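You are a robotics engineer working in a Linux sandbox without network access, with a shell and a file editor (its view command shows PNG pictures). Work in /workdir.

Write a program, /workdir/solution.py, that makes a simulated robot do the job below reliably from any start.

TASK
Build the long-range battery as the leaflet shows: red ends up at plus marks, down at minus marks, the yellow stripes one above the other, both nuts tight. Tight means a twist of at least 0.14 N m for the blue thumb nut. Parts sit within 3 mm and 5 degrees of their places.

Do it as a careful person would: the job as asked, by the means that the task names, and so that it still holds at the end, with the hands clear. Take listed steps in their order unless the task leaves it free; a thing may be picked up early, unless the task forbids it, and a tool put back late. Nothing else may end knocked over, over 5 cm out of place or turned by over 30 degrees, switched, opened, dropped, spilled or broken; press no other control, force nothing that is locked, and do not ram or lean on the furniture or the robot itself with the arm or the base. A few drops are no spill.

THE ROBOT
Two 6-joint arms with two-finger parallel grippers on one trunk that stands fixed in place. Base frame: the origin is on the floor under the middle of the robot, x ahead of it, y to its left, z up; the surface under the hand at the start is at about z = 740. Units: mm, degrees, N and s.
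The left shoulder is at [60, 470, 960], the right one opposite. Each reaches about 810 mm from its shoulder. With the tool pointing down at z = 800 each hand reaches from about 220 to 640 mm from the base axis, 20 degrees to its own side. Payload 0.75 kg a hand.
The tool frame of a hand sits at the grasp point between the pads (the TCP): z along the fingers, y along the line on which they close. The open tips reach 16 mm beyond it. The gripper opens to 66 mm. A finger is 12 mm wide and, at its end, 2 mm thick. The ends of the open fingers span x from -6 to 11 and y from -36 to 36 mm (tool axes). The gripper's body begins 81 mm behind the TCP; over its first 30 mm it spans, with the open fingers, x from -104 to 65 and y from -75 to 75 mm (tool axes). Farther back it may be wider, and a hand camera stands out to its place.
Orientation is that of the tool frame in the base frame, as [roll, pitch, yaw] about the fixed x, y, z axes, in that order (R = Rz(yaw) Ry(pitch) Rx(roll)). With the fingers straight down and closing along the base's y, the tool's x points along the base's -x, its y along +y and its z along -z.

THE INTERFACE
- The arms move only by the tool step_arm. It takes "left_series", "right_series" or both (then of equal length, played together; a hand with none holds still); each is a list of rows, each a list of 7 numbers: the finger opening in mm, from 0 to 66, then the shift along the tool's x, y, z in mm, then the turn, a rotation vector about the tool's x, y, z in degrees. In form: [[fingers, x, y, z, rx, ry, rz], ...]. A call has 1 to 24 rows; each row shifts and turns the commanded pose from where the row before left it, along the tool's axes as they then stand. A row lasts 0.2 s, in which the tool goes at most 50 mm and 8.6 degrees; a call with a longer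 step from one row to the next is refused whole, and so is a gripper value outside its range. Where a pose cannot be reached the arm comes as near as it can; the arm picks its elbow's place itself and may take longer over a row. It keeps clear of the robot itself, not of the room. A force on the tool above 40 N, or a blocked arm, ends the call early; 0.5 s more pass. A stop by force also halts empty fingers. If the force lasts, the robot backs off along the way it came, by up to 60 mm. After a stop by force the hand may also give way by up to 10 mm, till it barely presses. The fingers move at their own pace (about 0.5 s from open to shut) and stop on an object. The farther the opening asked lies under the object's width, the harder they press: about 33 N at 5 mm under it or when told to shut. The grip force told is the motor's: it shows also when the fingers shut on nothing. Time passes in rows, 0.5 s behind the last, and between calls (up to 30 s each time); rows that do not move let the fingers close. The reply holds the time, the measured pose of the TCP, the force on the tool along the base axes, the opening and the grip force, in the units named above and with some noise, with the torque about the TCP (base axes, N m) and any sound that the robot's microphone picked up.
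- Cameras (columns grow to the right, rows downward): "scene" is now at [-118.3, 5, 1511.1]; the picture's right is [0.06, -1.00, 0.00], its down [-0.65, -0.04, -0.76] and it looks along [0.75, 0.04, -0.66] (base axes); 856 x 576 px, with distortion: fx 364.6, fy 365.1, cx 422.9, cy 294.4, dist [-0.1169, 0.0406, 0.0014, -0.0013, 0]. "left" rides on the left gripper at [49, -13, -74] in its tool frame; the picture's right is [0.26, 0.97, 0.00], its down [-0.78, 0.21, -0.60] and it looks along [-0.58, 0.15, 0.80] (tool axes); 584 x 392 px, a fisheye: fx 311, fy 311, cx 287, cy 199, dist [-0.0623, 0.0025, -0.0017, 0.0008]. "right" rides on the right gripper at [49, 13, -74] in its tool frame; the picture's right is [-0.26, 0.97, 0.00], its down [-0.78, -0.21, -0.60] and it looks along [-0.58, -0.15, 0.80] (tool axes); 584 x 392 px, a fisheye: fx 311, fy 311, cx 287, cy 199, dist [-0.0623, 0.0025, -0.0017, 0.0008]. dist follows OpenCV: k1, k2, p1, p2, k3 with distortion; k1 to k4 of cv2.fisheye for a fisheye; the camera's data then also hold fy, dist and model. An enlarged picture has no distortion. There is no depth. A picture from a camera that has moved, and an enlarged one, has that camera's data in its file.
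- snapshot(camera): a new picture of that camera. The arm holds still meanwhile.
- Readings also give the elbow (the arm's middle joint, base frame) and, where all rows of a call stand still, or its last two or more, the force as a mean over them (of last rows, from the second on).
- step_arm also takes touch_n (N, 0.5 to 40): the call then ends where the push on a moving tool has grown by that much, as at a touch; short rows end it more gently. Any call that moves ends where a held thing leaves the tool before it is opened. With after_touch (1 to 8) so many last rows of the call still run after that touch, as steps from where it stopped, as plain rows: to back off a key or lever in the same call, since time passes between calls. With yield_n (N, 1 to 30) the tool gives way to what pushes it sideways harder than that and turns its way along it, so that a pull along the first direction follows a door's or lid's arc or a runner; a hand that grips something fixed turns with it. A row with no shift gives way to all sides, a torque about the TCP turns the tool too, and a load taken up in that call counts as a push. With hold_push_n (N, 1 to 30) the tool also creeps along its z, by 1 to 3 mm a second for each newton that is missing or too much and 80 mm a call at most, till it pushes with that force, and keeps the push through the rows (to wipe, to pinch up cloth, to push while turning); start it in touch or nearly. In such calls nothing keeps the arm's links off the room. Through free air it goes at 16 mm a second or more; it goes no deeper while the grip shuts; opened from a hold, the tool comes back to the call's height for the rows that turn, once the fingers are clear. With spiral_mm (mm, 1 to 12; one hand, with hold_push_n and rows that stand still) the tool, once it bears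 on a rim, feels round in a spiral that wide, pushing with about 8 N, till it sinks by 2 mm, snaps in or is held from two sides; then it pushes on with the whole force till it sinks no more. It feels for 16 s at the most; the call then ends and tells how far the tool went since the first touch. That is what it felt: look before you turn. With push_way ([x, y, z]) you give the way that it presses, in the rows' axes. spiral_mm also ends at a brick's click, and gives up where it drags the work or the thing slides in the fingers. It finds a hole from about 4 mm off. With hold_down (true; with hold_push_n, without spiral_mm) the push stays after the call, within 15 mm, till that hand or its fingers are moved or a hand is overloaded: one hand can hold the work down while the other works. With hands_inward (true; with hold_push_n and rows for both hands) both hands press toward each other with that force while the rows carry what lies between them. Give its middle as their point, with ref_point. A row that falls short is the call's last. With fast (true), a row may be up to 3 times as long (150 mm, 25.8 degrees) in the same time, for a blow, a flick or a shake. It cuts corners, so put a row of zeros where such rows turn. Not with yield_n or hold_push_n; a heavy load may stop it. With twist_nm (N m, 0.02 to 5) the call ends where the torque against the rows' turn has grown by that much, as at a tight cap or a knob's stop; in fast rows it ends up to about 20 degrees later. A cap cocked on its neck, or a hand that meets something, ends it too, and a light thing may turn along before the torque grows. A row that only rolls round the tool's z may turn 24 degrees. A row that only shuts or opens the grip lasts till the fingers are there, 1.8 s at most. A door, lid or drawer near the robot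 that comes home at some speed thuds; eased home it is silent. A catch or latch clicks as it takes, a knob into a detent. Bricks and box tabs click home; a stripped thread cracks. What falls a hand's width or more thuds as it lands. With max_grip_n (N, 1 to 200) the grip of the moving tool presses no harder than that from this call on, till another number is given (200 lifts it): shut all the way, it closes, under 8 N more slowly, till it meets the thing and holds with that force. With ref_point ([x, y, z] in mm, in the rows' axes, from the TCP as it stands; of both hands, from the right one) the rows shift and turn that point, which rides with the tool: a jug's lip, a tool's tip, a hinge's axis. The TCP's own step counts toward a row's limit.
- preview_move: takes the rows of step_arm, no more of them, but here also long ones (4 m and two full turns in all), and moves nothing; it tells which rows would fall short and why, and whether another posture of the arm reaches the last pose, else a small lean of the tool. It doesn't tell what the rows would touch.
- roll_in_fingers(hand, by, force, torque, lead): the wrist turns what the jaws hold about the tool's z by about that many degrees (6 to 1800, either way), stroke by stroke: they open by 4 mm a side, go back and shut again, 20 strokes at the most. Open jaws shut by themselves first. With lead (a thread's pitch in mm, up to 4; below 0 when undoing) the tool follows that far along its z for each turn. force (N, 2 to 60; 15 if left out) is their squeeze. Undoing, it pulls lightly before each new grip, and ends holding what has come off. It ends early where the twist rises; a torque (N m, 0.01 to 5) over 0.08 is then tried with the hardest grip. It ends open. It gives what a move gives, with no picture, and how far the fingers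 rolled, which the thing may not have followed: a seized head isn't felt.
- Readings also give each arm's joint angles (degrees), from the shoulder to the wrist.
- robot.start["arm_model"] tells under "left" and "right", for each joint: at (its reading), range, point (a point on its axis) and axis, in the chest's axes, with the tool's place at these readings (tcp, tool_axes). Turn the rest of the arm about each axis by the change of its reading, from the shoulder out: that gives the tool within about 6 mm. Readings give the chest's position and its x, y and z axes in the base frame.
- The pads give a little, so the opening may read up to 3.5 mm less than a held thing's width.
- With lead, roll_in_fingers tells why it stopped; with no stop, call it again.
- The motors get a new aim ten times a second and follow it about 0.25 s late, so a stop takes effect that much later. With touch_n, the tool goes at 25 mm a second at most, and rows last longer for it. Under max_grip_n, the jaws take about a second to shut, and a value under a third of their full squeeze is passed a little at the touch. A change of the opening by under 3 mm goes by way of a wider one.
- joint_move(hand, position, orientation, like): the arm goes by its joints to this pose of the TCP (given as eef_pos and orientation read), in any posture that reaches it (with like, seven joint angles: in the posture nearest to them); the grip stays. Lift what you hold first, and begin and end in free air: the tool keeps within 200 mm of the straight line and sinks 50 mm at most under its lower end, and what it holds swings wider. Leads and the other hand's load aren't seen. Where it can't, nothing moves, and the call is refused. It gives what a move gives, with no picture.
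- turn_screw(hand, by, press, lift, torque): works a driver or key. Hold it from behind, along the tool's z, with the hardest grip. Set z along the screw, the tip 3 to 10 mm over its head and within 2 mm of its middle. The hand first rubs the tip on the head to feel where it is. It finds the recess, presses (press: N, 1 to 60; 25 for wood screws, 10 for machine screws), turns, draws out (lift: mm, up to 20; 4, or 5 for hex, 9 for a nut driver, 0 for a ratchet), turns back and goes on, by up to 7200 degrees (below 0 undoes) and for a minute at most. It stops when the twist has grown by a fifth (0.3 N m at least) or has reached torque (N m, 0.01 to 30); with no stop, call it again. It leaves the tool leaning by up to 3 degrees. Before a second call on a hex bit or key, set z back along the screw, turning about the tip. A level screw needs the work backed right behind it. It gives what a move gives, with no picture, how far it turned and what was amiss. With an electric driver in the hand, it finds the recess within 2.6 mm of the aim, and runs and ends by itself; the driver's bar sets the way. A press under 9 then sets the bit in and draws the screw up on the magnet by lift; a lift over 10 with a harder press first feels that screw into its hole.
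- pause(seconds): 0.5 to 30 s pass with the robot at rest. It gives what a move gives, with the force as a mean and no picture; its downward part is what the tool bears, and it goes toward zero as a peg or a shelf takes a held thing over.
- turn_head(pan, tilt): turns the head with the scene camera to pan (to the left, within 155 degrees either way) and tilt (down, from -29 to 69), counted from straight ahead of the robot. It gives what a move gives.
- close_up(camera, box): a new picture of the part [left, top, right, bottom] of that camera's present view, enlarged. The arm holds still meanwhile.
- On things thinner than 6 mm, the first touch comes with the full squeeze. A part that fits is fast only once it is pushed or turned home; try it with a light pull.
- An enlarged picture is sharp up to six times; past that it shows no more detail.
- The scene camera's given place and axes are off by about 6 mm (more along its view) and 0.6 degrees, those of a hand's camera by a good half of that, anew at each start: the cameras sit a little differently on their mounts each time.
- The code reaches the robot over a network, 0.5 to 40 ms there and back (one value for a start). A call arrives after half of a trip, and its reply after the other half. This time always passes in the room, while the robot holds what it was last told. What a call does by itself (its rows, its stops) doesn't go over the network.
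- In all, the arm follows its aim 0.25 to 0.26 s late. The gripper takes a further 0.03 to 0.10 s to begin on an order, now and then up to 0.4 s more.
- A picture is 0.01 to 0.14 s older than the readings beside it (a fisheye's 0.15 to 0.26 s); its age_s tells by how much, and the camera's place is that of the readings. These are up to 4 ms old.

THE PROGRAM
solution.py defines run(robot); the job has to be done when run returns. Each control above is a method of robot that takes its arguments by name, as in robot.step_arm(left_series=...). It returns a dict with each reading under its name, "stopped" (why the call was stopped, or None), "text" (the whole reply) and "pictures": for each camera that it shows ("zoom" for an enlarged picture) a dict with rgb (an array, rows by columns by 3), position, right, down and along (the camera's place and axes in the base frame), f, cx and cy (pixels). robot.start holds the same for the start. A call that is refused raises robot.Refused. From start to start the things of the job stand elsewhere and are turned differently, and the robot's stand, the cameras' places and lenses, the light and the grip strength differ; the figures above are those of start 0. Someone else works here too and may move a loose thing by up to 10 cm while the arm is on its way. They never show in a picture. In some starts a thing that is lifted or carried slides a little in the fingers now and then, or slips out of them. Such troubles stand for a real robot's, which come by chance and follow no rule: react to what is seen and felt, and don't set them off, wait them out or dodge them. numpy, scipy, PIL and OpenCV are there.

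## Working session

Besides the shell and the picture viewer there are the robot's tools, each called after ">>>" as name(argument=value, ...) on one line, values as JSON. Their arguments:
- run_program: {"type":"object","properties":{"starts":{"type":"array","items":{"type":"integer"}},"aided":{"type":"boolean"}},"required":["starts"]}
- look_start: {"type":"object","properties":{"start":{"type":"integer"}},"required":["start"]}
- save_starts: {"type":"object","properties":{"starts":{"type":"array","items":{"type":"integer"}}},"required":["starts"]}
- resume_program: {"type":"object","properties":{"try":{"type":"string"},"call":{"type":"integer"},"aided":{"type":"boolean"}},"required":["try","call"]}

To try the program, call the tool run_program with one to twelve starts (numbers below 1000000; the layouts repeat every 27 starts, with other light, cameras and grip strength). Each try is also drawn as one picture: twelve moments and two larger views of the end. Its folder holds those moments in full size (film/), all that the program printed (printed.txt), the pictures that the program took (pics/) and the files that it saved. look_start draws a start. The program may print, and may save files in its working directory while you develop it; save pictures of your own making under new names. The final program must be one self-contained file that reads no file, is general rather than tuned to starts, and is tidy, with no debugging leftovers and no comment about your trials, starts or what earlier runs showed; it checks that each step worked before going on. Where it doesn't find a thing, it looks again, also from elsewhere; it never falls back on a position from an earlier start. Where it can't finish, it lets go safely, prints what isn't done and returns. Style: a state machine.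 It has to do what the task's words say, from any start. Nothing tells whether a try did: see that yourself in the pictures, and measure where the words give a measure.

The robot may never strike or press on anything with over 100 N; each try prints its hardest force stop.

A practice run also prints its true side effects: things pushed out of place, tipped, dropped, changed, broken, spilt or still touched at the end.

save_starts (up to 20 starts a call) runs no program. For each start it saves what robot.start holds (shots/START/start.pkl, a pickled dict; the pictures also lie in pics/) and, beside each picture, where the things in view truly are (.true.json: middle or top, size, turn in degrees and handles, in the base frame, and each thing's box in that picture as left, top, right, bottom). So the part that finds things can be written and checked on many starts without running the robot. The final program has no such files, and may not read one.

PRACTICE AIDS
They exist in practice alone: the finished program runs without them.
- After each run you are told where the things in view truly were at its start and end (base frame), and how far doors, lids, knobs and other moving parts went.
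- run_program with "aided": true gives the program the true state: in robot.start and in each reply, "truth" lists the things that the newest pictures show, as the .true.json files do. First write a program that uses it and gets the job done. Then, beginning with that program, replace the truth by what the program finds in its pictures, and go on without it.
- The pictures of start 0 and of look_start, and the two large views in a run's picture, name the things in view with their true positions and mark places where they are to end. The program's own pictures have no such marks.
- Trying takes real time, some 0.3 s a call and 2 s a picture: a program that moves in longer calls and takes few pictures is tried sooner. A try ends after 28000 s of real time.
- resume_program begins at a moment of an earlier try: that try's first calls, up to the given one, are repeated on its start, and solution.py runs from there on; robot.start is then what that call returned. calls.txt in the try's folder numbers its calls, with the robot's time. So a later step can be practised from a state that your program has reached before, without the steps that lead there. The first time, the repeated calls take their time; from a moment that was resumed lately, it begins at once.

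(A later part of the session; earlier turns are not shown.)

View /tmp/m.png

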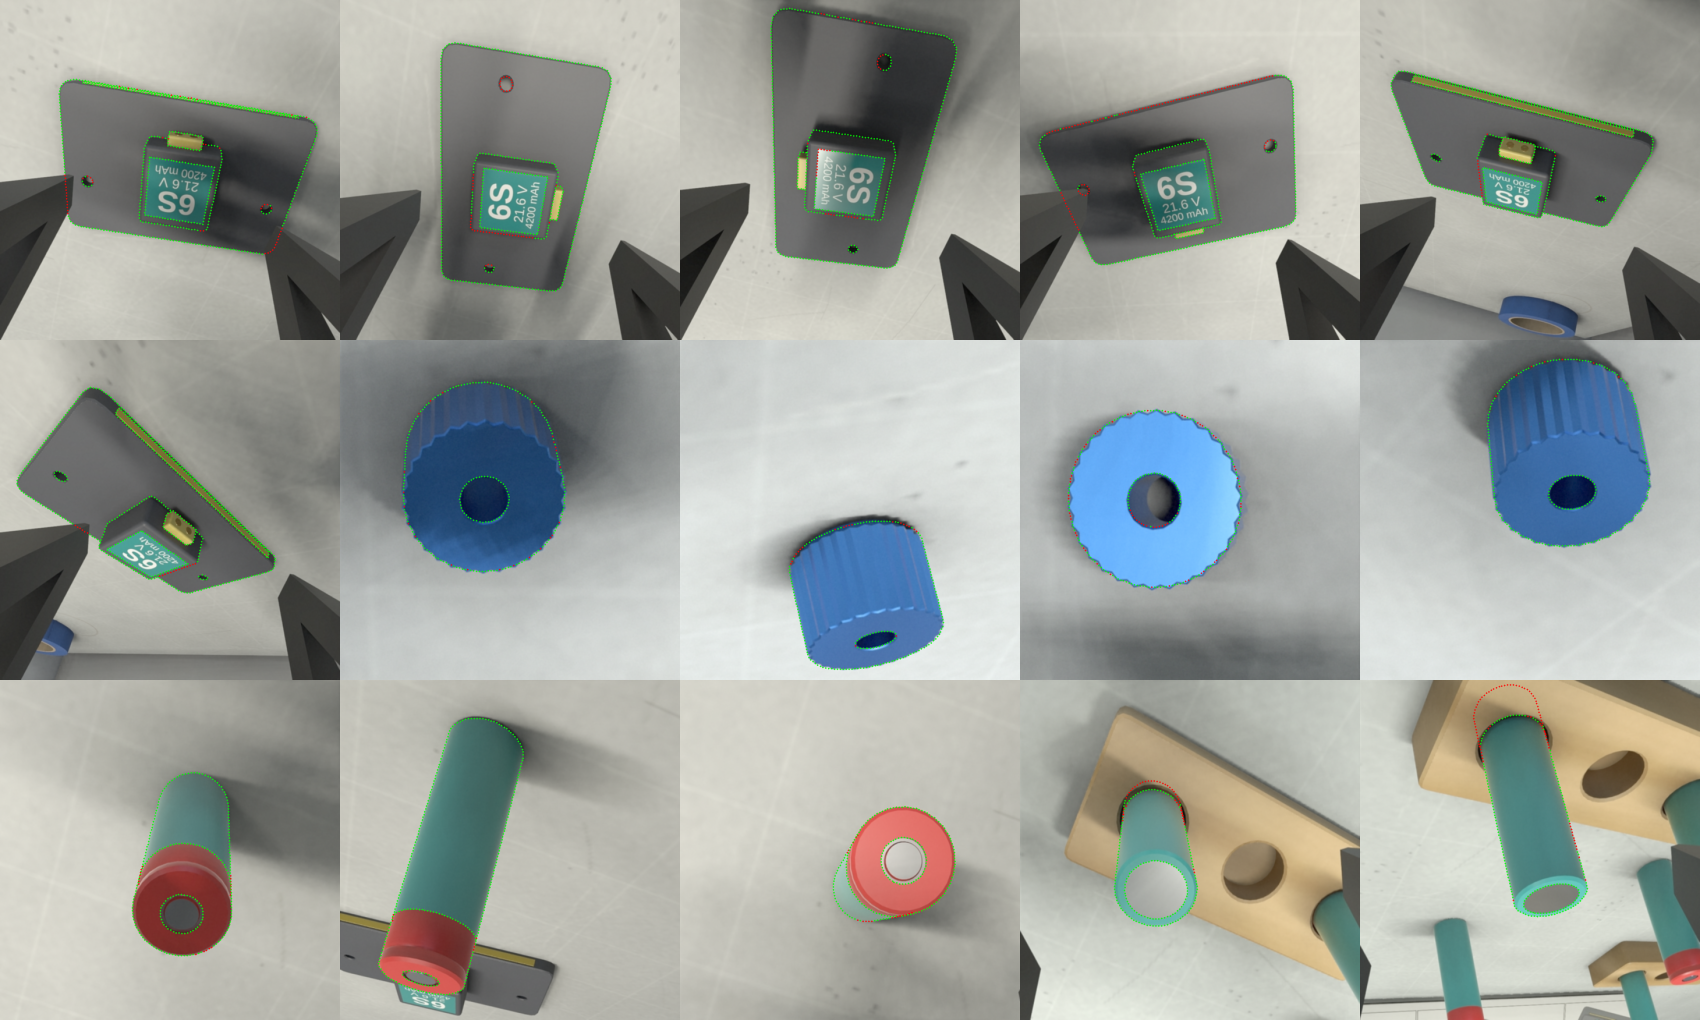

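```bash
cd /workdir && ls && cat src/a_geom.py && cat src/b_vision.py
```

```text
__pycache__
cam.py
dev.py
fit0.py
kin.py
lib.py
mont.py
pics
runs
shots
solution.py
src
start0
t1.py
t2.py
t3.py
t4.py
t5.py
t6.py
"""Builds the long-range battery: six cells, the contact lid and two thumb nuts.

Lengths are in mm and angles in degrees.  A pose is a 4 x 4 matrix.  The scene camera
maps the bench; every grasp and every fit is then guided by the hand's own camera.
"""
import copy
import itertools

import cv2
import numpy as np
from numpy.linalg import inv, norm
from scipy.ndimage import maximum_filter1d
from scipy.spatial import ConvexHull
from scipy.spatial.transform import Rotation


# ---------------------------------------------------------------- geometry

def turn(vector):
    """Rotation matrix of a rotation vector."""
    return cv2.Rodrigues(np.radians(np.asarray(vector, float)))[0]


def turn_of(rotation):
    return np.degrees(Rotation.from_matrix(rotation).as_rotvec())


def pose(place=(0, 0, 0), rotation=np.eye(3)):
    matrix = np.eye(4)
    matrix[:3, :3] = rotation
    matrix[:3, 3] = place
    return matrix


def level(x, y, z, yaw=0.0):
    return pose((x, y, z), turn((0, 0, yaw)))


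def apply(matrix, points):
    return np.asarray(points, float) @ matrix[:3, :3].T + matrix[:3, 3]


def raised(matrix, height):
    return pose((0, 0, height)) @ matrix


def yaw_of(matrix):
    return np.degrees(np.arctan2(matrix[1, 0], matrix[0, 0]))


def tilt_of(matrix):
    return np.degrees(np.arccos(np.clip(matrix[2, 2], -1, 1)))


def wrap(angle):
    return (angle + 180) % 360 - 180


def swing(start, end):
    """The smallest rotation that takes one unit vector to another."""
    axis = np.cross(start, end)
    return turn(axis / (norm(axis) + 1e-12) * np.degrees(np.arctan2(norm(axis), start @ end)))


def frame_from_axes(axes, place):
    u, _, vt = np.linalg.svd(np.array(axes, float).T)
    return pose(place, u @ vt)


def ring(radius, z, x=0.0, y=0.0, corners=32):
    angle = np.arange(corners) * 2 * np.pi / corners
    return np.c_[x + radius * np.cos(angle), y + radius * np.sin(angle), np.full(corners, z)]


def rectangle(a, b, z, x=0.0, y=0.0, radius=0.0):
    """Counter-clockwise outline with half sides a and b."""
    points = []
    for quarter, (sx, sy) in enumerate(((1, 1), (-1, 1), (-1, -1), (1, -1))):
        for angle in (quarter + np.linspace(0, 1, 4 if radius else 1)) * np.pi / 2:
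            points.append((x + sx * (a - radius) + radius * np.cos(angle),
                           y + sy * (b - radius) + radius * np.sin(angle), z))
    return np.array(points)


def plus_sign(a, b, z, x, y):
    arm = np.array([(a, b, 0), (b, b, 0), (b, a, 0)])
    return np.vstack([apply(level(x, y, z, 90 * k), arm) for k in range(4)])


def box(xs, ys, zs):
    return np.array(list(itertools.product(xs, ys, zs)), float)


# ---------------------------------------------------------------- pictures and model fitting

DARK, LIGHT, RED, TEAL, BLUE, YELLOW, EITHER = range(7)
TONES = np.array([(-1 / 3,) * 3, (1 / 3,) * 3, (1, -.5, -.5), (-1, .6, .4), (-.7, -.3, 1),
                  (.5, .5, -1), (1 / 3,) * 3], np.float32)


class Lens:
    """Projection of a camera, with its distortion."""

    def __init__(self, data):
        self.frame = frame_from_axes([data["right"], data["down"], data["along"]], data["position"])
        self.focal = np.array([data["f"], data.get("fy", data["f"])], float)
        self.centre = np.array([data["cx"], data["cy"]], float)
        self.model = data.get("model")
        self.dist = np.array(data.get("dist", np.zeros(5)), float)
        self.size = np.array(data["rgb"].shape[1::-1])

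    def pixels(self, points):
        """Pixels of points given in the camera's frame."""
        flat, k = points[..., :2] / np.maximum(points[..., 2:], 1.0), self.dist
        if self.model:
            radius = norm(flat, axis=-1, keepdims=True) + 1e-9
            bent = np.arctan(radius) if self.model == "fisheye" else radius
            flat = flat / radius * bent * (1 + k[0] * bent ** 2 + k[1] * bent ** 4)
        return flat * self.focal + self.centre


class View(Lens):
    """An enlarged (distortion-free) picture."""

    def __init__(self, data):
        super().__init__(data)
        self.rgb = cv2.GaussianBlur(np.asarray(data["rgb"], np.float32), (0, 0), 0.7)
        self.slopes = {}

    def colours(self, pixels, image=None):
        pixels = np.asarray(pixels, np.float32)
        return cv2.remap(self.rgb if image is None else image, pixels[..., 0], pixels[..., 1],
                         cv2.INTER_LINEAR, borderMode=cv2.BORDER_REPLICATE)

    def inside(self, pixels, margin=2):
        return ((pixels > margin) & (pixels < self.size - 1 - margin)).all(-1)

    def slope(self, blur):
        """Colour gradients relative to the brightness: rows x columns x 6."""
        if blur not in self.slopes:
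            soft = cv2.GaussianBlur(self.rgb, (0, 0), blur)
            both = np.dstack([cv2.Sobel(soft, cv2.CV_32F, 1, 0), cv2.Sobel(soft, cv2.CV_32F, 0, 1)])
            self.slopes[blur] = both * blur / (soft.mean(2, keepdims=True) + 25)
        return self.slopes[blur]


class Part:
    """A convex solid, seen by its outline, or a flat figure on a face with that normal.

    The tone grows from outside to inside; slack is how far the true edge may lie off.
    """

    def __init__(self, points, tone, normal=None, slack=0.1, name=""):
        self.points = np.vstack(points) if isinstance(points, list) else points
        self.tone, self.slack, self.name = tone, slack, name
        self.normal = None if normal is None else np.array(normal, float)
        self.planes = None
        if normal is None:
            planes = ConvexHull(self.points).equations
            self.planes = planes[np.unique(planes.round(3), axis=0, return_index=True)[1]]

    def moved(self, matrix, slack=0.0, name=None):
        part = copy.copy(self)
        part.points = apply(matrix, self.points)
        part.slack, part.name = max(self.slack, slack), self.name if name is None else name
        if self.planes is None:
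            part.normal = matrix[:3, :3] @ self.normal
        else:
            part.planes = self.planes @ inv(matrix)
        return part


def moved(shape, matrix, slack=0.0, name=None):
    return [part.moved(matrix, slack, name) for part in shape]


def hidden(points, eye, planes):
    """Which points a convex solid hides from the eye."""
    near = planes[:, :3] @ eye + planes[:, 3] + 0.25
    far = points @ planes[:, :3].T + planes[:, 3] + 0.25
    crossing = near / np.where(near == far, 1e-9, near - far)
    enter = np.where((near > 0) & (far <= 0), crossing, 0).max(1)
    leave = np.where((near <= 0) & (far > 0), crossing, 1).min(1)
    return (enter < leave) & ~((near > 0) & (far > 0)).any(1)


class Edges:
    """Points along the visible edges of a shape that stands at a pose in a camera's frame."""

    def __init__(self, view, shape, matrix, blockers=(), spacing=5.0):
        back = inv(matrix)
        eye, found = back[:3, 3], []
        for index, part in enumerate(shape):
            if part.tone is None:
                continue
            if part.planes is None and (eye - part.points[0]) @ part.normal <= 0:
                continue
            seen = apply(matrix, part.points)
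            pixels = view.pixels(seen)
            order = np.arange(len(pixels))
            if part.planes is not None:
                order = cv2.convexHull(pixels.astype(np.float32), returnPoints=False).ravel()
            if cv2.contourArea(pixels[order].astype(np.float32), oriented=True) < 0:
                order = order[::-1]
            after = np.roll(order, -1)
            way = np.r_[0, np.cumsum(norm(pixels[after] - pixels[order], axis=1))]
            stops = np.arange(spacing / 2, min(way[-1], 8000), spacing)
            side = np.searchsorted(way, stops) - 1
            share = (stops - way[side]) / (way[side + 1] - way[side])
            a, b = order[side], after[side]
            share = share * seen[a, 2] / (share * seen[a, 2] + (1 - share) * seen[b, 2])
            along = part.points[b] - part.points[a]
            points = part.points[a] + along * share[:, None]
            probes = points if part.normal is None else points + 1.2 * part.normal
            found.append(np.c_[points, along / norm(along, axis=1)[:, None], probes, np.full(len(a), index)])
        table = np.vstack(found)
        table = table[view.inside(view.pixels(apply(matrix, table[:, :3])))]
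        for index, part in enumerate(shape):
            if part.planes is not None:
                table = table[~hidden(table[:, 6:9], eye, part.planes) | (table[:, 9] == index)]
        for part in blockers:
            if part.planes is not None:
                table = table[~hidden(table[:, 6:9], eye, part.planes @ matrix)]
        self.points, self.part = table[:, :3], table[:, 9].astype(int)
        self.tone = np.array([part.tone or 0 for part in shape])[self.part]
        seen = apply(matrix, self.points)
        self.pixels = view.pixels(seen)
        ahead = view.pixels(apply(matrix, self.points + 0.01 * table[:, 3:6])) - self.pixels
        self.normals = np.c_[-ahead[:, 1], ahead[:, 0]] / (norm(ahead, axis=1)[:, None] + 1e-12)
        slack = np.array([part.slack for part in shape])[self.part]
        self.slack = np.maximum(0.6, slack * view.focal[0] / seen[:, 2])
        # How each edge shifts along its normal for a turn and a shift of the shape.
        pull = np.c_[self.normals, -(self.normals * seen[:, :2]).sum(1) / seen[:, 2]]
        pull = (pull * view.focal[0] / seen[:, 2:]) @ matrix[:3, :3]
        self.jacobian = np.c_[np.radians(np.cross(self.points, pull)), pull]

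    def __len__(self):
        return len(self.points)

    def profiles(self, view, reach):
        """Offsets along the normals, the step in tone there and its strength from 0 to 1."""
        offsets = np.arange(-reach - 1.5, reach + 1.6, 0.5)
        colours = view.colours(self.pixels[:, None] + self.normals[:, None] * offsets[None, :, None])
        value, light = np.einsum("nsk,nk->ns", colours, TONES[self.tone]), colours.mean(2)
        step = value[:, 4:] - value[:, :-4]
        step = np.where(self.tone[:, None] == EITHER, np.abs(step), step)
        strength = np.tanh(np.maximum(step / (light[:, 4:] + light[:, :-4] + 50) - 0.012, 0) * 9)
        a, b, c = step[:, :-2], step[:, 1:-1], step[:, 2:]
        exact = offsets[3:-3] + 0.25 * (a - c) / np.minimum(a - 2 * b + c, -1e-6)
        return offsets[3:-3], exact, np.where((b >= c) & (b > a), strength[:, 1:-1], 0)


def slide(view, edges, reach, step=4):
    """The shift of the picture that suits the edges best, and its score."""
    slope = view.slope(0.7 * step)
    grid = np.arange(-(reach // step), reach // step + 1) * step
    shifts = np.stack(np.meshgrid(grid, grid), -1).reshape(-1, 2)
    where = np.rint(edges.pixels[None] + shifts[:, None]).astype(int)
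    weights = np.c_[TONES[edges.tone] * edges.normals[:, :1], TONES[edges.tone] * edges.normals[:, 1:]]
    held = np.clip(where, 0, view.size - 1)
    answer = np.einsum("snk,nk->sn", slope[held[..., 1], held[..., 0]], weights.astype(np.float32))
    score = (np.tanh(1.5 * answer) * view.inside(where, 0) * (edges.tone != EITHER)).mean(1)
    return shifts[score.argmax()], score.max()


def slid(view, shape, matrix, reach, blockers=(), step=4):
    """The pose shifted across the view, by up to reach pixels, to the best match; its score."""
    edges = Edges(view, shape, matrix, blockers, 2.5 * step)
    if len(edges) < 8:
        return matrix, 0.0
    shift, score = slide(view, edges, int(reach), step)
    depth = apply(matrix, edges.points)[:, 2].mean()
    return pose(np.r_[shift / view.focal * depth, 0]) @ matrix, score


class Match:
    """A shape fitted to a view.  spread: how far the guess may be off, in turn and in shift."""

    def __init__(self, view, shape, guess, spread, reach=12, blockers=()):
        self.view, self.shape, self.guess, self.pose = view, shape, guess, guess
        self.prior = np.diag(1 / np.array(spread, float) ** 2)
        self.good, self.names = np.zeros(0, bool), np.zeros(0, str)
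        self.covariance = inv(self.prior)
        for span in [r for r in (reach, reach / 2.5) if r > 4] + [4, 3, 3]:
            self.edges = Edges(view, shape, self.pose, blockers)
            if len(self.edges) < 12:
                self.good, self.names = np.zeros(0, bool), np.zeros(0, str)
                return
            change = self.vote(int(span)) if span > 4 else self.polish(span)
            self.pose = self.pose @ pose(change[3:], turn(change[:3]))

    def departure(self):
        off = inv(self.guess) @ self.pose
        return np.r_[turn_of(off[:3, :3]), off[:3, 3]]

    def vote(self, reach):
        """Tries the poses that random sets of edges suggest and keeps the best supported."""
        edges, random, off = self.edges, np.random.default_rng(0), self.departure()
        offsets, _, strength = edges.profiles(self.view, reach)
        chance = strength.max(1) + 1e-6
        sets = random.choice(len(edges), (500, 8), p=chance / chance.sum())
        picks = (strength[sets] * random.uniform(0.5, 1, (500, 8, len(offsets)))).argmax(2)
        rows = edges.jacobian[sets]
        normal = np.einsum("hni,hnj->hij", rows, rows) + self.prior
        right = np.einsum("hni,hn->hi", rows, offsets[picks]) - self.prior @ off
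        changes = np.vstack([np.linalg.solve(normal, right[..., None])[..., 0], np.zeros(6)])
        support = sum(maximum_filter1d(strength, width, axis=1) for width in (5, 11)) / 2
        column = np.rint((changes @ edges.jacobian.T - offsets[0]) * 2).astype(int)
        within = (column >= 0) & (column < len(offsets))
        score = (support[np.arange(len(edges)), column.clip(0, len(offsets) - 1)] * within).mean(1)
        penalty = np.einsum("hi,ij,hj->h", changes + off, self.prior, changes + off)
        return changes[(score - 0.004 * penalty).argmax()]

    def polish(self, reach):
        edges, off, change = self.edges, self.departure(), np.zeros(6)
        offsets, exact, strength = edges.profiles(self.view, reach)
        each = np.arange(len(edges))
        for widen in (2.0, 1.5, 1.0, 1.0):
            expected, scale = edges.jacobian @ change, edges.slack * widen
            pick = (strength / (1 + ((offsets - expected[:, None]) / (2 * scale[:, None])) ** 2)).argmax(1)
            sure = strength[each, pick]
            target = np.where(sure > 0, exact[each, pick], expected)
            weight = sure / (1 + ((target - expected) / scale) ** 2) ** 2 / (2 * scale) ** 2
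            normal = edges.jacobian.T @ (edges.jacobian * weight[:, None]) + self.prior
            change = np.linalg.solve(normal, edges.jacobian.T @ (weight * target) - self.prior @ off)
        self.good = (sure > 0.15) & (np.abs(target - edges.jacobian @ change) < 1.7 * edges.slack)
        self.names = np.array([part.name for part in self.shape])[edges.part]
        self.covariance = inv(normal)
        return change

    def quality(self, *names):
        """The share of the edges (of the parts so named) that the picture bears out."""
        chosen = self.good[np.isin(self.names, names)] if names else self.good
        return chosen.sum() / (len(chosen) + 4)
```

```bash
cd /workdir && cat lib.py dev.py kin.py mont.py && cat t6.py && cat solution.py
```

```text
import glob,json,pickle,sys,os
for f in sorted(glob.glob('/workdir/src/[a-y]_*.py')): exec(compile(open(f).read(),f,'exec'))
from mont import mont
np.set_printoptions(precision=2,suppress=True,linewidth=200)
def data(f):
    d=json.load(open(f+'.json')); d['rgb']=cv2.imread(f+'.png')[...,::-1].copy(); return d
def view(f): return View(data(f))
def overlay(ms,k=1):
    ms=ms if isinstance(ms,list) else [ms]
    im=np.ascontiguousarray((255*(ms[0].view.rgb[...,::-1].clip(0,255)/255.)**0.7).astype(np.uint8))
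    for m in ms:
      if len(m.good):
        for p,g in zip(m.edges.pixels,m.good): cv2.circle(im,(int(p[0]+.5),int(p[1]+.5)),1,(0,255,0) if g else (0,0,255),-1)
    return im
def calibrate(views,Ts,make,p,free,spans=(4,3,3,3,3),spread=(3,3,3,10,10,10),groups=None,loose=1.0):
    """joint fit of shape parameters and poses; groups: views sharing a pose"""
    p=dict(p); groups=groups or list(range(len(views))); Ts=list(Ts); nf=len(free)
    for span in spans:
        N=nf+6*len(Ts); H=np.zeros((N,N)); b=np.zeros(N); allr=[]
        H[:nf,:nf]+=np.eye(nf)*0.3
        for g in range(len(Ts)): H[nf+6*g:nf+6*g+6,nf+6*g:nf+6*g+6]+=np.diag(1/np.array(spread,float)**2)
        for vi,(v,g) in enumerate(zip(views,groups)):
            T=Ts[g]; sh=make(p,vi); e=Edges(v,sh,T,spacing=3); o,ex,st=e.profiles(v,span)
            pick=(st/(1+(o/(2*e.slack[:,None]*loose))**2)).argmax(1); ar=np.arange(len(e)); sure=st[ar,pick]; t=np.where(sure>0,ex[ar,pick],0)
            c=e.slack*loose*max(1,span/3); w=sure/(1+(t/c)**2)**2/c**2; allr+=list(np.abs(t[sure>.15]))
            J=np.zeros((len(e),N)); J[:,nf+6*g:nf+6*g+6]=e.jacobian
            from scipy.spatial import cKDTree
            for k,name in enumerate(free):
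                sh2=make(dict(p,**{name:p[name]+0.02}),vi)
                for pi,(A,B) in enumerate(zip(sh,sh2)):
                    sel=e.part==pi
                    if not sel.any() or np.allclose(A.points,B.points): continue
                    n=len(A.points); ii,jj=np.triu_indices(n,1); P=e.points[sel]
                    a=A.points[ii]; d=A.points[jj]-a; L2=(d*d).sum(1)+1e-12
                    if n>40:
                        uv=v.pixels(apply(T,A.points)); od=cv2.convexHull(uv.astype(np.float32),returnPoints=False).ravel(); ii,jj=od,np.roll(od,-1); a=A.points[ii]; d=A.points[jj]-a; L2=(d*d).sum(1)+1e-12
                    s=(((P[:,None]-a)*d).sum(2)/L2).clip(0,1); dist=norm(a+d*s[...,None]-P[:,None],axis=2)+1e-7*np.sqrt(L2); m=dist.argmin(1); s=s[np.arange(len(P)),m][:,None]
                    P2=B.points[ii[m]]*(1-s)+B.points[jj[m]]*s; P1=A.points[ii[m]]*(1-s)+A.points[jj[m]]*s
                    J[sel,k]=((v.pixels(apply(T,P2))-v.pixels(apply(T,P1)))*e.normals[sel]).sum(1)/0.02
            H+=J.T@(J*w[:,None]); b+=J.T@(w*t)
        x=np.linalg.solve(H,b)
        for k,name in enumerate(free): p[name]+=x[k]
        Ts=[T@pose(x[nf+6*g+3:nf+6*g+6],turn(x[nf+6*g:nf+6*g+3])) for g,T in enumerate(Ts)]
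    print({k:round(float(v),2) for k,v in p.items()},'median res',round(float(np.median(allr)),3))
    return p,Ts
import numpy as np, pickle, time, json
from scipy.spatial.transform import Rotation as Rot
def rpy(o): return Rot.from_euler('xyz', o, degrees=True).as_matrix()
def torpy(R): return Rot.from_matrix(R).as_euler('xyz', degrees=True)
class Log:
    def __init__(s, robot):
        s.r=robot; s.n=0; s.log=[]; s.last=robot.start
        s.Refused=robot.Refused; s.start=robot.start
    def __getattr__(s, name):
        f=getattr(s.r,name)
        def g(**kw):
            t0=time.time()
            r=f(**kw); s.n+=1
            d={k:v for k,v in r.items() if k!='pictures'}
            d['pics']=list(r.get('pictures',{}).keys())
            s.log.append((s.n,name,kw,d,time.time()-t0))
            if 'left_eef_pos' in r: s.last=r
            pickle.dump(s.log,open('log.pkl','wb'))
            return r
        return g
def show(r,h,tag=''):
    print(tag, r.get('t'), r[h+'_eef_pos'], r[h+'_orientation'], 'F',r[h+'_wrist_force'], 'M',r[h+'_moment'], 'g',r[h+'_grip_width'], r[h+'_finger_force'], r['stopped'])
from cam import *
class H:
    def __init__(s,R,h):
        s.R=R; s.h=h; r=R.start
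        s.raw=Cam(r['pictures'][h]); s.M=np.linalg.inv(s.read())@s.raw.T; s.C=s.read(); s.g=66
    def read(s):
        r=s.R.last; return pose(rpy(r[s.h+'_orientation']),r[s.h+'_eef_pos'])
    def jm(s,p,Rm):
        s.C=pose(Rm,p); return s.R.joint_move(hand=s.h,position=list(map(float,p)),orientation=list(map(float,torpy(Rm))))
    def go(s,p,Rm=None,step=30,g=None,**kw):
        if g is not None: s.g=g
        T=pose(s.C[:3,:3] if Rm is None else Rm,p); w=logr(s.C[:3,:3].T@T[:3,:3]); d=T[:3,3]-s.C[:3,3]
        n=int(max(1,np.ceil(np.linalg.norm(d)/step),np.ceil(np.degrees(np.linalg.norm(w))/8)))
        rows=[]; C=s.C
        for i in range(n):
            t=C[:3,:3].T@d/n; rows.append([float(x) for x in [s.g,*t,*np.degrees(w/n)]]); C=C@pose(rotv(w/n),t)
        s.C=C
        for i in range(0,n,24): r=s.R.step_arm(**{s.h+'_series':rows[i:i+24]},**kw)
        return r
    def zoom(s,P,half):
        u,v=s.raw.proj(P,s.read()@s.M)
        u=np.clip(u,half,584-half); v=np.clip(v,half/4,392-half/4)
        return s.R.close_up(camera=s.h,box=[int(u-half),int(v-half/4),int(u+half),int(v+half/4)])
def down(yaw,lean=0):
    return rotv([0,0,np.radians(yaw)])@rpy([180,0,180])@rotv([0,np.radians(lean),0])
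import numpy as np
from scipy.spatial.transform import Rotation as Rot
def rotv(v): return Rot.from_rotvec(v).as_matrix()
def logr(R): return Rot.from_matrix(R).as_rotvec()
def rpy(o): return Rot.from_euler('xyz', o, degrees=True).as_matrix()
def pose(R,p):
    T=np.eye(4); T[:3,:3]=R; T[:3,3]=p; return T
J6=[0,1,3,4,5,6]
class Kin:
    def __init__(s, m, chest=(0,0,960.)):
        s.at=np.array(m['at'])[J6]; s.pt=np.array(m['point'])[J6]+chest; ax=np.array(m['axis'])[J6]
        s.ax=ax/np.linalg.norm(ax,axis=1)[:,None]
        u,_,vt=np.linalg.svd(np.array(m['tool_axes']).T)
        s.T0=pose(u@vt,np.array(m['tcp'])+chest)
    def fk(s,q,jac=False):
        T=np.eye(4); A=[];P=[]
        for i in range(6):
            A.append(T[:3,:3]@s.ax[i]); P.append(T[:3,:3]@s.pt[i]+T[:3,3])
            R=rotv(s.ax[i]*np.radians(q[i]-s.at[i])); T=T@pose(R,s.pt[i]-R@s.pt[i])
        T=T@s.T0
        if not jac: return T
        A=np.array(A);P=np.array(P)
        return T,np.vstack([np.cross(A,T[:3,3]-P).T*np.pi/180,A.T])
    def ik(s,T,q):
        q=np.array(q,float)
        for _ in range(30):
            F,J=s.fk(q,True)
            e=np.r_[T[:3,3]-F[:3,3],np.degrees(logr(T[:3,:3]@F[:3,:3].T))]
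            d=np.linalg.solve(J,e); q+=d*min(1,20/np.abs(d).max()) if np.abs(d).max()>0 else 0
            if np.abs(d).max()<1e-4: break
        return q
import sys,cv2,numpy as np,os
def mont(files,out='/tmp/m.png',cols=3,w=520,asp=None):
    ims=[]; raw=[cv2.imread(f) if isinstance(f,str) else f for f in files]
    h=int(w*(asp or raw[0].shape[0]/raw[0].shape[1]))
    for f,im in zip(files,raw):
        s=min(w/im.shape[1],h/im.shape[0])
        im=cv2.resize(im,None,fx=s,fy=s,interpolation=cv2.INTER_AREA if s<1 else cv2.INTER_CUBIC)
        c=np.zeros((h,w,3),np.uint8); c[:im.shape[0],:im.shape[1]]=im[:h,:w]
        if isinstance(f,str): cv2.putText(c,os.path.basename(f)[:-4],(3,14),0,0.5,(0,255,255),1)
        ims.append(c)
    while len(ims)%cols: ims.append(np.zeros_like(ims[0]))
    cv2.imwrite(out,np.vstack([np.hstack(ims[i:i+cols]) for i in range(0,len(ims),cols)]))
if __name__=='__main__':
    mont(sys.argv[4:],out=sys.argv[1],cols=int(sys.argv[2]),w=int(sys.argv[3]))
from lib import *
UP=(0,0,1)
def lid(p,vi=0):
    h=p['h']; c=p['ch']; b=p['b']; cb=p['cb']; cr=p['cr']
    parts=[Part([rectangle(61-cb,b-cb,0,radius=cr-cb),rectangle(61,b,cb,radius=cr),rectangle(61,b,h-c,radius=cr),rectangle(61-c,b-c,h,radius=cr-c)],DARK)]
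    for i in (-1,1): parts.append(Part(ring(p['hr'],p['hz'],i*p['hx'],p['hy']),DARK,UP))
    parts.append(Part(rectangle(p['la'],p['lb'],p['lz'],0,p['ly']),TEAL,UP))
    parts.append(Part([rectangle(p['ba'],p['bb'],h,0,p['by'],2),rectangle(p['ba'],p['bb'],20,0,p['by'],2),rectangle(p['ba']-.6,p['bb']-.6,21.4,0,p['by'],1.4),rectangle(p['ba']-2,p['bb']-2,22,0,p['by'],.1)],EITHER,slack=.3))
    parts.append(Part(np.array([[p['sa'],-p['sy'],p['s1']],[-p['sa'],-p['sy'],p['s1']],[-p['sa'],-p['sy'],p['s0']],[p['sa'],-p['sy'],p['s0']]]),YELLOW,(0,-1,0),slack=.3))
    parts.append(Part(box((-p['ka'],p['ka']),(-19.9,-p['ky']),(p['k0'],p['k1'])),YELLOW,slack=.3))
    return parts
LP=dict(h=6,ch=.5,cb=.1,hx=49,hy=9,hr=3,hz=5.5,la=15,lb=15,ly=0,lz=22.2,ba=18,bb=20,by=0,cr=6,b=38,sa=49.5,s0=1.2,s1=4.6,sy=38.3,ka=7.9,ky=24.6,k0=9.5,k1=17)
def nut(p,vi=0):
    return [Part([ring(p['r0'],0),ring(p['r'],.6),ring(p['r'],13.4),ring(p['r0'],14)],BLUE,slack=.3),Part(ring(p['rh'],p['zh']),DARK,UP)]
def cell(p,vi=0):
    r=p['r']
    return [Part([ring(r-p['c0'],0),ring(r,p['c0']),ring(r,p['zb'])],TEAL),Part([ring(r,p['zb']),ring(r,p['L']-p['c']),ring(r-p['c'],p['L'])],RED),Part(ring(p['rb'],p['zt']),TEAL,UP),Part(ring(p['rn'],0),RED,(0,0,-1))]
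import time
ims=[]
W=level(544,457,740,-78); vs=[view(f'runs/004_start5/pics/{i:03d}_zoom') for i in (48,54,60,66,72,78)]; Ts=[]
for v in vs:
    t0=time.time(); G,sc=slid(v,lid(LP),inv(v.frame)@W,100); m=Match(v,lid(LP),G,(3,3,3,10,10,10),30); Ts.append(m.pose); print(sc,m.quality(),time.time()-t0)
p,Ts=calibrate(vs,Ts,lid,LP,[k for k in LP],spans=(4,3,3,3,3,3,3,3))
for v,T in zip(vs,Ts):
    m=Match(v,lid(p),T,(3,3,3,10,10,10),3); ims.append(overlay(m)); Tc=W@inv(T); print(turn_of(Tc[:3,:3]@v.frame[:3,:3].T),Tc[:3,3]-v.frame[:3,3],m.quality())
W=level(488,-231,740,0); vs=[view(f'runs/007_start11/pics/{i:03d}_zoom') for i in (52,59,66,73)]; Ts=[]; NP=dict(r=9.4,r0=9.1,rh=2.85,zh=13.8)
for v in vs:
    G,sc=slid(v,nut(NP),inv(v.frame)@W,240,step=8); m=Match(v,nut(NP),G,(3,3,.1,10,10,10),30); Ts.append(m.pose); print(sc,m.quality())
p,Ts=calibrate(vs,Ts,nut,NP,list(NP),spans=(8,8,8,8,8,8))
for v,T in zip(vs,Ts):
    m=Match(v,nut(p),T,(3,3,3,10,10,10),3); ims.append(overlay(m)); Tc=W@inv(T); print(turn_of(Tc[:3,:3]@v.frame[:3,:3].T),Tc[:3,3]-v.frame[:3,3],m.quality())
CP=dict(r=10.5,L=69.2,c=.8,c0=.7,zb=56,rb=4.5,zt=69.2,rn=8)
Ws=[level(369,440,740)]*3+[pose((435,-93,815),turn((180,0,0)))]*2; vs=[view(f'runs/004_start5/pics/{i:03d}_zoom') for i in (85,91,97,121,127)]; Ts=[]
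for v,W in zip(vs,Ws):
    G,sc=slid(v,cell(CP),inv(v.frame)@W,160,step=6); m=Match(v,cell(CP),G,(3,3,.1,10,10,10),30); Ts.append(m.pose); print(sc,m.quality())
p,Ts=calibrate(vs,Ts,cell,CP,[k for k in CP if k!='r'],spans=(8,6,4,3,3,3,3))
for v,T,W in zip(vs,Ts,Ws):
    m=Match(v,cell(p),T,(3,3,3,10,10,10),3); ims.append(overlay(m)); Tc=W@inv(T); print(turn_of(Tc[:3,:3]@v.frame[:3,:3].T),Tc[:3,3]-v.frame[:3,3],m.quality())
mont(ims,cols=5,w=340)
import sys; sys.path.insert(0,'/workdir')
from dev import *
def run(robot):
    R=Log(robot); L=H(R,'left'); Q=H(R,'right')
    th={t['name']:t for t in robot.start['truth']}
    hp=np.array(th['cell holder']['centre']); A,B=(L,Q) if hp[1]>0 else (Q,L); sg=1 if A is L else -1
    B.jm([380,-sg*380,930],down(0))
    A.jm([hp[0],hp[1],880],down(-sg*45))
    for yaw in (-120,-60,0,60,120):
        A.go([hp[0],hp[1],880],down(-sg*45+yaw)); r=R.pause(seconds=0.5); show(r,A.h,f'{R.n}'); A.zoom([hp[0],hp[1],765],130)
    A.go([380,sg*380,930],down(0))
    for X in (L,Q):
        for g in (66,44,22):
            X.go(X.C[:3,3],g=g); r=R.pause(seconds=1); show(r,X.h,f'{R.n} g')
            R.close_up(camera=X.h,box=[160,165,420,205])
        X.go(X.C[:3,3],g=66)
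    if A is Q:
        for yaw,lean in [(20,0),(20,-40),(20,25),(60,-20)]:
            P=np.array([t['centre'] for t in R.last['truth'] if 'nut' in t['name']]); P=P[P[:,0].argmin()]
            Rm=down(yaw,lean); p=P-Rm@np.array([0,0,45])
            Q.go([*Q.C[:2,3],880]); Q.go([p[0],p[1],880],Rm); R.snapshot(camera='right'); Q.go(p); r=R.pause(seconds=0.5); show(r,'right',f'{R.n} {P}'); Q.zoom(P,50)
```

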